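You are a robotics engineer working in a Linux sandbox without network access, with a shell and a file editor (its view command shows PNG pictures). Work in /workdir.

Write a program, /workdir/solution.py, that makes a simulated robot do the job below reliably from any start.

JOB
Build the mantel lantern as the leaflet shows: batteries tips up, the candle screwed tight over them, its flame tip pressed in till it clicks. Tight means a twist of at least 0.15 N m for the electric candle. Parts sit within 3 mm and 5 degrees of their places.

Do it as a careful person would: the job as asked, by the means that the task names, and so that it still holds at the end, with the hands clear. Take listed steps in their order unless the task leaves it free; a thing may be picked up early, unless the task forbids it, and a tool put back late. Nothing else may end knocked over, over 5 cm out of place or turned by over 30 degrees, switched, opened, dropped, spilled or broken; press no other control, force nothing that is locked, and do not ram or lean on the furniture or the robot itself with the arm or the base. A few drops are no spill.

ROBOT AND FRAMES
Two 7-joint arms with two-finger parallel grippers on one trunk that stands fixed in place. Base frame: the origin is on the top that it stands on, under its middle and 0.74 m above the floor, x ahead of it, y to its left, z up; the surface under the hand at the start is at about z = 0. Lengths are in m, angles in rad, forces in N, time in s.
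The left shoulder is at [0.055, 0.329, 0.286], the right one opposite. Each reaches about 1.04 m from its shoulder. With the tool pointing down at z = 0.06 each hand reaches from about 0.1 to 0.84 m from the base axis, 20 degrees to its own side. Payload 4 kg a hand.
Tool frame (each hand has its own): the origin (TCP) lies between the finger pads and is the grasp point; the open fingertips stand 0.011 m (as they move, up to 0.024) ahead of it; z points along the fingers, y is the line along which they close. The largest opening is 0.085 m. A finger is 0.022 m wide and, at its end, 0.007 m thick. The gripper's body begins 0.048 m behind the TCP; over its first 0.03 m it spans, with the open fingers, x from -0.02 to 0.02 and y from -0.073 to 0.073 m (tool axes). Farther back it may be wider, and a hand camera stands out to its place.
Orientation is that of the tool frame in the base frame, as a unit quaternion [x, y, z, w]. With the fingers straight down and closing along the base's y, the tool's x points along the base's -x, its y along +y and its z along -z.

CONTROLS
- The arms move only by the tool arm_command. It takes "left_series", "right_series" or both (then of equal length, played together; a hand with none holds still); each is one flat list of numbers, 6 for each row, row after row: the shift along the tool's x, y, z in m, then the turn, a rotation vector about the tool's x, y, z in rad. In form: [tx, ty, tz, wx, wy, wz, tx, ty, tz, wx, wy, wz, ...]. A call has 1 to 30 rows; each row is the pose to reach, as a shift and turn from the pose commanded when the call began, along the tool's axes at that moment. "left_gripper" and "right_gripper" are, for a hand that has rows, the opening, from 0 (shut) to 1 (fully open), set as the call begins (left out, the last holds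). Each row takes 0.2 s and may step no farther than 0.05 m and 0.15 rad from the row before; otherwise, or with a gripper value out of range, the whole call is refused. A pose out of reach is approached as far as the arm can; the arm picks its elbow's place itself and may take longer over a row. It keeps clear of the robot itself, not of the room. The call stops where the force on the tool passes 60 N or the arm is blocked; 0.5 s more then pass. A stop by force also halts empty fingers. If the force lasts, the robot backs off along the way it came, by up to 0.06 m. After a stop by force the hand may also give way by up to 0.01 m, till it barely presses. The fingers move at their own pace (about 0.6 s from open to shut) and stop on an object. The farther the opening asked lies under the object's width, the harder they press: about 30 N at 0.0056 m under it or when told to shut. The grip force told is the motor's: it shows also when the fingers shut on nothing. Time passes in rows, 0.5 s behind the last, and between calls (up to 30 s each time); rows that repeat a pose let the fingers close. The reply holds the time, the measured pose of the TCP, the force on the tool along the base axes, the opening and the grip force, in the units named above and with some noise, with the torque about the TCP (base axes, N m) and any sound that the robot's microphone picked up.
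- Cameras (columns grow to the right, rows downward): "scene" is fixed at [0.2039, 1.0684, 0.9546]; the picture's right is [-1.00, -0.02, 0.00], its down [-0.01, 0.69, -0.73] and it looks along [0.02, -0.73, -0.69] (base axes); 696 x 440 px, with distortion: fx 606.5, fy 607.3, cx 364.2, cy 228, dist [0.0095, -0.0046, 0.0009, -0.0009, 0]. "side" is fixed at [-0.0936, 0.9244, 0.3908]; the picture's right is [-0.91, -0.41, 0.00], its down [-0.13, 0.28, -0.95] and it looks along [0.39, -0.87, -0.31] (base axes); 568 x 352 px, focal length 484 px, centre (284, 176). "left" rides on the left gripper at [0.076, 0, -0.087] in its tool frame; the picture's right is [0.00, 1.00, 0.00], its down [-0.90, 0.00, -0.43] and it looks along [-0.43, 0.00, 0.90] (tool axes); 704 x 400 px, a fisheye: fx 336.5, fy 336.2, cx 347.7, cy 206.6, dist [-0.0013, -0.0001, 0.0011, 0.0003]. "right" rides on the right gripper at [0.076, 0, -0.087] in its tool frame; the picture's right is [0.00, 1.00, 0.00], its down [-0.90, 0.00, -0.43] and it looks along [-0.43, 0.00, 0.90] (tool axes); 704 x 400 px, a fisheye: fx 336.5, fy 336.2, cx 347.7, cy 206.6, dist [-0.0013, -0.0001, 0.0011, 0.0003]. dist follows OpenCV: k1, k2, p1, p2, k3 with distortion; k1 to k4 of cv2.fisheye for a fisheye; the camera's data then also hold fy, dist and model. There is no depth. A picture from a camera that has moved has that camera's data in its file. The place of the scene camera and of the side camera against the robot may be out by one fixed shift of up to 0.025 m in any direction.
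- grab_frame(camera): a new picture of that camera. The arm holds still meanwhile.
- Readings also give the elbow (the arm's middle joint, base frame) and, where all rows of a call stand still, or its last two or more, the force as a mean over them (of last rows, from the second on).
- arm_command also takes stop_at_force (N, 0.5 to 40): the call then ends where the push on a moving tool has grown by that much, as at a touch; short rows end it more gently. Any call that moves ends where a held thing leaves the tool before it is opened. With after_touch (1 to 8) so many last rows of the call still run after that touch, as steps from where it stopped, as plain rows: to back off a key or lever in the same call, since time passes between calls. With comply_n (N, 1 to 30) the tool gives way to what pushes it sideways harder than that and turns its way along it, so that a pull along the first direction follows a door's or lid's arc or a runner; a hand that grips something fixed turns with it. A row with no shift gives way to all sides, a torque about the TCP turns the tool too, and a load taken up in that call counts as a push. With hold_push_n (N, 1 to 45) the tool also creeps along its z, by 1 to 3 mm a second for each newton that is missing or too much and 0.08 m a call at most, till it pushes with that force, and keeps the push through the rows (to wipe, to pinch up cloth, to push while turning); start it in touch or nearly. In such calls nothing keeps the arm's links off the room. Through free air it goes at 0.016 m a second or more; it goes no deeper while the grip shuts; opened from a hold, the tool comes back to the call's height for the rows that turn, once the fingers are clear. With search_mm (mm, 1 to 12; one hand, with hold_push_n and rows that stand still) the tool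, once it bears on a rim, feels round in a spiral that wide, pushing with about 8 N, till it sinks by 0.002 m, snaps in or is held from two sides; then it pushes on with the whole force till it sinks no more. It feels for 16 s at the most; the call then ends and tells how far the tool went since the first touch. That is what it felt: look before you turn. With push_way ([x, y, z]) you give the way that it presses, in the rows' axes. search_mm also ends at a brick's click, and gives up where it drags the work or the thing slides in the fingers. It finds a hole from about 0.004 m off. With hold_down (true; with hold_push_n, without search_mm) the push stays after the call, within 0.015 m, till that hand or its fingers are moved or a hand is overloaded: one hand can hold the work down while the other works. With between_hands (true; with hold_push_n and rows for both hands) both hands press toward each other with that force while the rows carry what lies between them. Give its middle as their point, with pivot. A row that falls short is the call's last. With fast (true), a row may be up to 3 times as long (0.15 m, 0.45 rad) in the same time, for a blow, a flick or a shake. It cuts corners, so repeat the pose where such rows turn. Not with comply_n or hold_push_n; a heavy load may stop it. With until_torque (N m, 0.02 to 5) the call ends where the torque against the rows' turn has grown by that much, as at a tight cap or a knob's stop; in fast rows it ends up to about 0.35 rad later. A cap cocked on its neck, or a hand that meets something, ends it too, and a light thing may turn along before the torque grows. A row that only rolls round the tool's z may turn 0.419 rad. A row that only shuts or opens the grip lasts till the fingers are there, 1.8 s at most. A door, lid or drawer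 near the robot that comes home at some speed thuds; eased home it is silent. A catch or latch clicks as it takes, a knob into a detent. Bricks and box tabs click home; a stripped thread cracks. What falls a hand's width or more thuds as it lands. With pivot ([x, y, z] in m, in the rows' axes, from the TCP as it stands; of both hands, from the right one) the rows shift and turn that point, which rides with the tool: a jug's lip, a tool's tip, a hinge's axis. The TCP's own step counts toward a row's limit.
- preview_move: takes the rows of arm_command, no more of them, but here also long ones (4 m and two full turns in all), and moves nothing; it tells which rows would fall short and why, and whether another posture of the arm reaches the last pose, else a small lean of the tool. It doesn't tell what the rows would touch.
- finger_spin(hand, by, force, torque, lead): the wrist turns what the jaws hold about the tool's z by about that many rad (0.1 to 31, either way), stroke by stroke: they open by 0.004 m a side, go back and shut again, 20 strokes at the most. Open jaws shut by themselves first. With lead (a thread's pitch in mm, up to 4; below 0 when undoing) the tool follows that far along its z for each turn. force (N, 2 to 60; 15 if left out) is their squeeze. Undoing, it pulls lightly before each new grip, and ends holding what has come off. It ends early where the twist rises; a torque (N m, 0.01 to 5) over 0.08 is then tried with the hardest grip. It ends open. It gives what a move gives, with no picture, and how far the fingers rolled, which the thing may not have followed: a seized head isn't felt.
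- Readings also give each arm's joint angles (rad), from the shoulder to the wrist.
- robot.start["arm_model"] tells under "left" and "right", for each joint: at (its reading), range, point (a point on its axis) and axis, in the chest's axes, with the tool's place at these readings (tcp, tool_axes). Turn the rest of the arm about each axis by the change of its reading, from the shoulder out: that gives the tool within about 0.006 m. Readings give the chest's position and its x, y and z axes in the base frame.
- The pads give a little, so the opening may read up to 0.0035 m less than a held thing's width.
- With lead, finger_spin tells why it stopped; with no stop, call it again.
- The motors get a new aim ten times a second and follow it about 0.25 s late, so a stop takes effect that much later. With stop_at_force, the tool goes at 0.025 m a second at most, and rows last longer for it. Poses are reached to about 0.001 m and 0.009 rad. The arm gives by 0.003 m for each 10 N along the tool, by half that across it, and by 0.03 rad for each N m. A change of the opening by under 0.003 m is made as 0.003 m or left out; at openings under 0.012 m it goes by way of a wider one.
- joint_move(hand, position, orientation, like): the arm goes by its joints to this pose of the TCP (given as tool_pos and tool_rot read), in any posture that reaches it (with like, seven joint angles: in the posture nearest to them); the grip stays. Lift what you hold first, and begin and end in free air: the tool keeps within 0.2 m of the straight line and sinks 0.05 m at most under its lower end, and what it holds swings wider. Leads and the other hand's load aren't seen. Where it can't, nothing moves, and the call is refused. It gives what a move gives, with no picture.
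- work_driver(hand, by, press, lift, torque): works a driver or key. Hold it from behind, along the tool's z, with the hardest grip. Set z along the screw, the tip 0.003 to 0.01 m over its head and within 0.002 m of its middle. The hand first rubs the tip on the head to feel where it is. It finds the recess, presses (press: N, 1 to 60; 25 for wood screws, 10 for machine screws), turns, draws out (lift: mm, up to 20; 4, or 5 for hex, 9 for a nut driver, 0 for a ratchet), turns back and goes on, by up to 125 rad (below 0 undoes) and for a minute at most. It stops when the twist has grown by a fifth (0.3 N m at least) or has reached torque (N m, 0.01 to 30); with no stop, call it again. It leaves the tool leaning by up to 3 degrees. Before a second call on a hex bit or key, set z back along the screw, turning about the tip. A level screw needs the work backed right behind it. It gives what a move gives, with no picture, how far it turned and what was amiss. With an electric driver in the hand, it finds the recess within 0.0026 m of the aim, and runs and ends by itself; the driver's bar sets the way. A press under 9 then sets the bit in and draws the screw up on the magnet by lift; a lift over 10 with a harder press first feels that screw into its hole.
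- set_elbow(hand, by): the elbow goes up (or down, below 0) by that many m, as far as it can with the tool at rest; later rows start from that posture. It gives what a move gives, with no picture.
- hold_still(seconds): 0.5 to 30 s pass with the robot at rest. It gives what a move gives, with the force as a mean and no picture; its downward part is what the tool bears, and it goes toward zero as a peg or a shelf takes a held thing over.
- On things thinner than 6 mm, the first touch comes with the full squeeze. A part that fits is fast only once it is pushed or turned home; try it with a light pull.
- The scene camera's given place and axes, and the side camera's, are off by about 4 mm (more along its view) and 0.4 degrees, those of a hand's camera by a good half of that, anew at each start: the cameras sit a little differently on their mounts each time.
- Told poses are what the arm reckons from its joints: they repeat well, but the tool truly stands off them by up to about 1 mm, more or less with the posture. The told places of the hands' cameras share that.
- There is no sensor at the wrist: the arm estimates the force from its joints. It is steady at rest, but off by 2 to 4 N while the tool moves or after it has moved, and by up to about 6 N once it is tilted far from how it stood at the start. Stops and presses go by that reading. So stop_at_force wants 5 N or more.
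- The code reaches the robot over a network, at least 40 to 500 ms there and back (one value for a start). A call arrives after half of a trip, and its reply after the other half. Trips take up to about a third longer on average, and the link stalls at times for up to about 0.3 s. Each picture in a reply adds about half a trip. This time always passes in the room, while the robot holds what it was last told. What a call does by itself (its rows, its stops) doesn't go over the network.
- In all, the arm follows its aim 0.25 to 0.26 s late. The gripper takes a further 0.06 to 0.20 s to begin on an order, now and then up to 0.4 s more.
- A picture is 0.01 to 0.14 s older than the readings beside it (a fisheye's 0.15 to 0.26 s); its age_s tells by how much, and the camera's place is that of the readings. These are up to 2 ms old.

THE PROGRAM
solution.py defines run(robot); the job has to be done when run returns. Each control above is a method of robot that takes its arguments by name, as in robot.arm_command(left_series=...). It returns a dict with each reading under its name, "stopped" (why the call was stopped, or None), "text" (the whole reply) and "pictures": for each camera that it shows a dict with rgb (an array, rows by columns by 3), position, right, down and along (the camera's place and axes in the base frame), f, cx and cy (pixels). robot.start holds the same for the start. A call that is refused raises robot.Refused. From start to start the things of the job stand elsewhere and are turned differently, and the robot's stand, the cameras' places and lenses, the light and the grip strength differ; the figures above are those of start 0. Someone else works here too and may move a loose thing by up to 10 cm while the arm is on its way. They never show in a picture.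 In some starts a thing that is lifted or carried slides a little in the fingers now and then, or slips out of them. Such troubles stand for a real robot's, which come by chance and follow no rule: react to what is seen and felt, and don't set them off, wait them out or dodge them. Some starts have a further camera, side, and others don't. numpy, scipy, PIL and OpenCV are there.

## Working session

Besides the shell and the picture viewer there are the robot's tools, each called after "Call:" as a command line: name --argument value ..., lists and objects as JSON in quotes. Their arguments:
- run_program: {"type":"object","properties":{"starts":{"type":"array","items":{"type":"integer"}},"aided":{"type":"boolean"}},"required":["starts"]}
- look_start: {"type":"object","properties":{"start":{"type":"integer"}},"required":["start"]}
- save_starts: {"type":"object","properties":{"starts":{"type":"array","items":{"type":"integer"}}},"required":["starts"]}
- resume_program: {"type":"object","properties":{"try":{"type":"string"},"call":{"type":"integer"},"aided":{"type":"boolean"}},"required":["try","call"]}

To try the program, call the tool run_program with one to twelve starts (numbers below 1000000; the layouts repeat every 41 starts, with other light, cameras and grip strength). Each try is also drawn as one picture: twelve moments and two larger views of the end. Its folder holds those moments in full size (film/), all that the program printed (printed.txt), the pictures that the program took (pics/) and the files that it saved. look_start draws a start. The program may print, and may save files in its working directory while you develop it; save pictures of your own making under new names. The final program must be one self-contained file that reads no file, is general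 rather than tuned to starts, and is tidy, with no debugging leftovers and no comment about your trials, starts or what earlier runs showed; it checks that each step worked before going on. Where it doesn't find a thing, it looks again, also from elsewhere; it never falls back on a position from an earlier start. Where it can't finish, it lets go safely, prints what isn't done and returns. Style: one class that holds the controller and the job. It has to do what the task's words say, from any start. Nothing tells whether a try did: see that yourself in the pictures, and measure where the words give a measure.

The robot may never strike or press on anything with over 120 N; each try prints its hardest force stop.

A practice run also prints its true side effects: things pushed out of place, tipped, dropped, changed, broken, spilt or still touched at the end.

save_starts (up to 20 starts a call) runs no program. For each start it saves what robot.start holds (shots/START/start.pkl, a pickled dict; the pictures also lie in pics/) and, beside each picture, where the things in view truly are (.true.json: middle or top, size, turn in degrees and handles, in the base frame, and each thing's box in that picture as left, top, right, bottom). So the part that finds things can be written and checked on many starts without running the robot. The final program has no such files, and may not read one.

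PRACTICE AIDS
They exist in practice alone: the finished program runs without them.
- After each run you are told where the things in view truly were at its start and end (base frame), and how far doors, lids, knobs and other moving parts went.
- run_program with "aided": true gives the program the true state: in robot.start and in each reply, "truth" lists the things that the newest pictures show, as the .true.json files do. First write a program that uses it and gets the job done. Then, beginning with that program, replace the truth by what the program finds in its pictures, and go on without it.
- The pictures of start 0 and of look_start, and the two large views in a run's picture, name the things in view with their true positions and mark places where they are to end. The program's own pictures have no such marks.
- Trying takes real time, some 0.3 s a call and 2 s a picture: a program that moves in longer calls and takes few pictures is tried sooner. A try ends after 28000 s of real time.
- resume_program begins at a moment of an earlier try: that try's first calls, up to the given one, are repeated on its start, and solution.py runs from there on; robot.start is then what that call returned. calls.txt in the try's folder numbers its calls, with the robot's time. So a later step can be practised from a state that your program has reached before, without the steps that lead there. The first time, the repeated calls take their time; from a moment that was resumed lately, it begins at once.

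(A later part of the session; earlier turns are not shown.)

View /workdir/v/a.png

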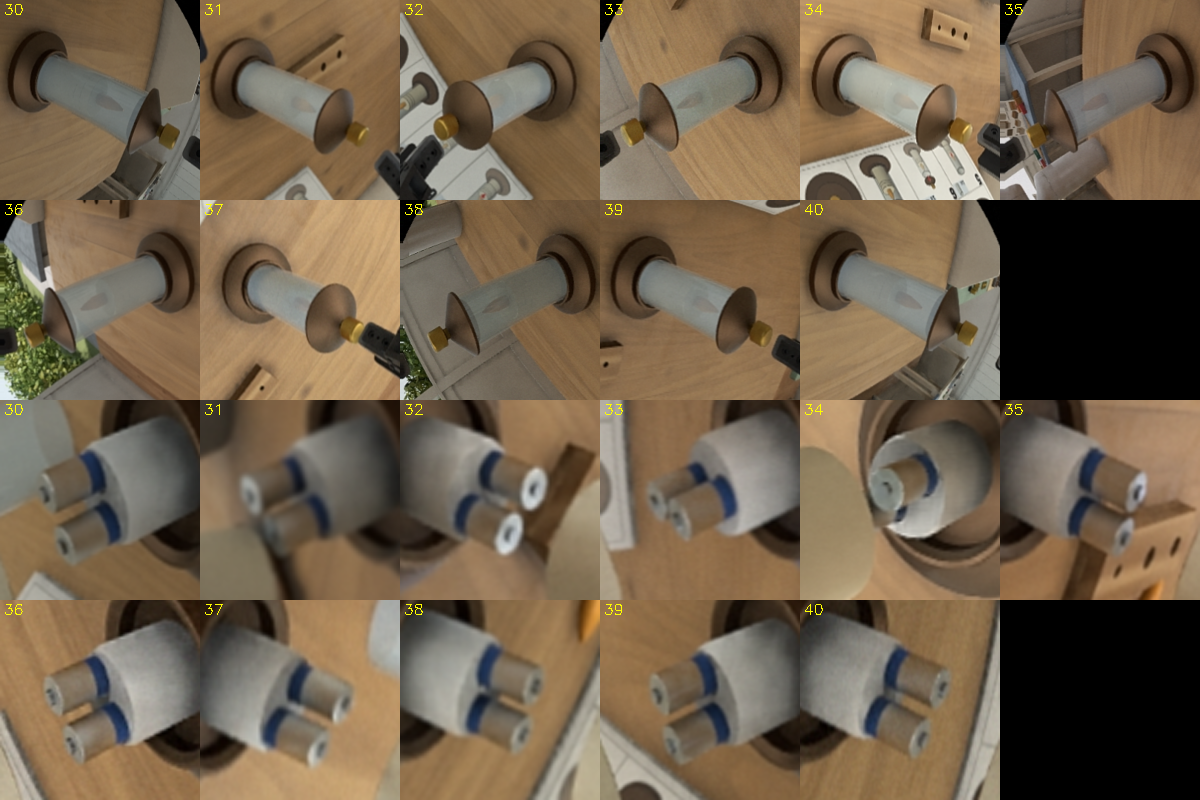

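View /workdir/runs/044_start31/film.png

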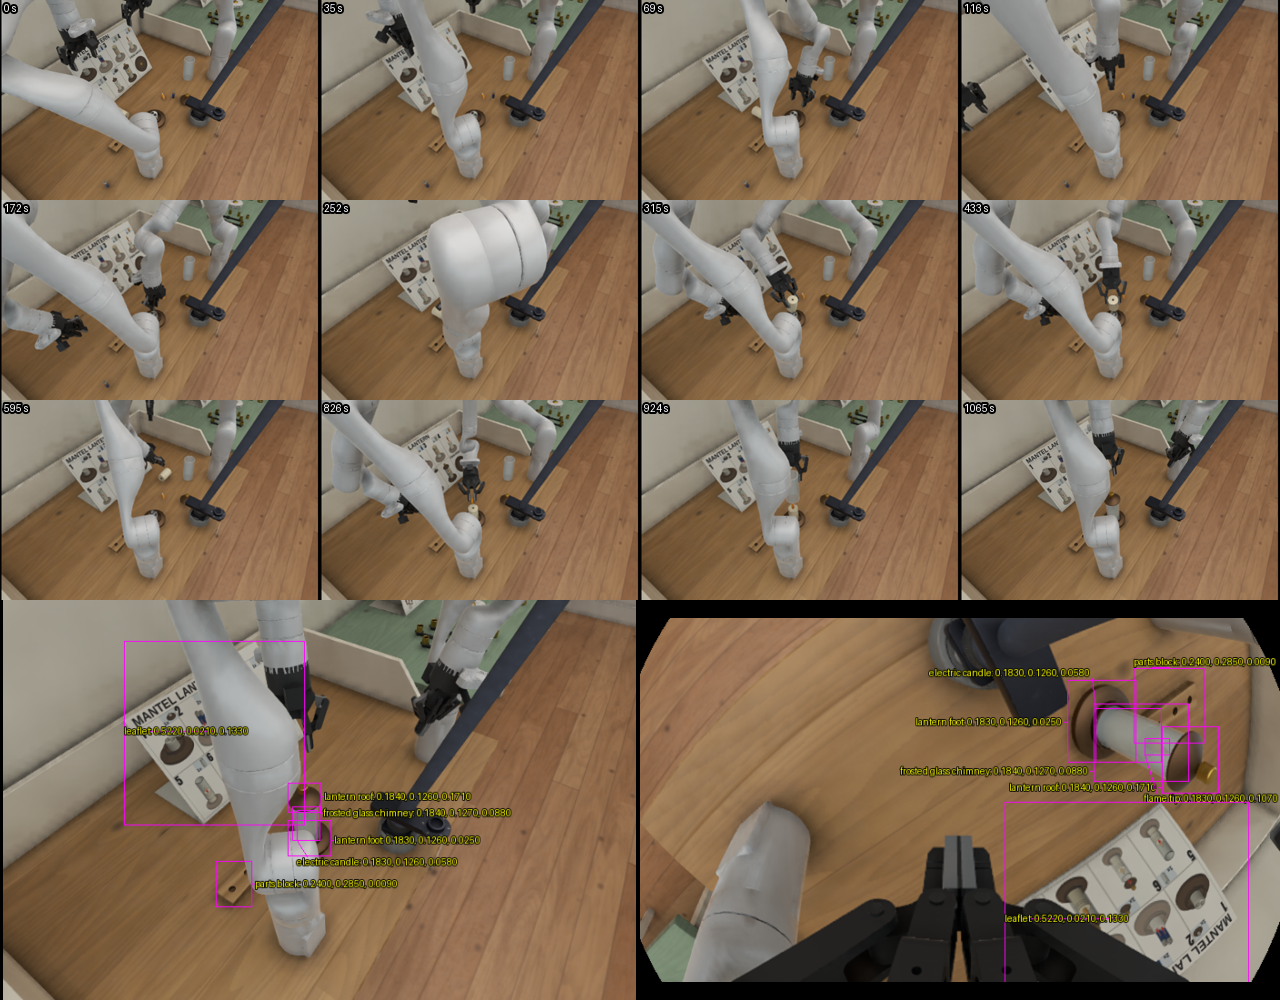

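```bash
cd /workdir; md5sum solution.py runs/044_start40/solution.py; grep -c "slipped out" runs/044_start*/printed.txt | grep -v ":0"
```

```text
18042d7b83ca0af7da16a7bac3aed210  solution.py
18042d7b83ca0af7da16a7bac3aed210  runs/044_start40/solution.py
runs/044_start31/printed.txt:1
runs/044_start35/printed.txt:2
runs/044_start39/printed.txt:1
```

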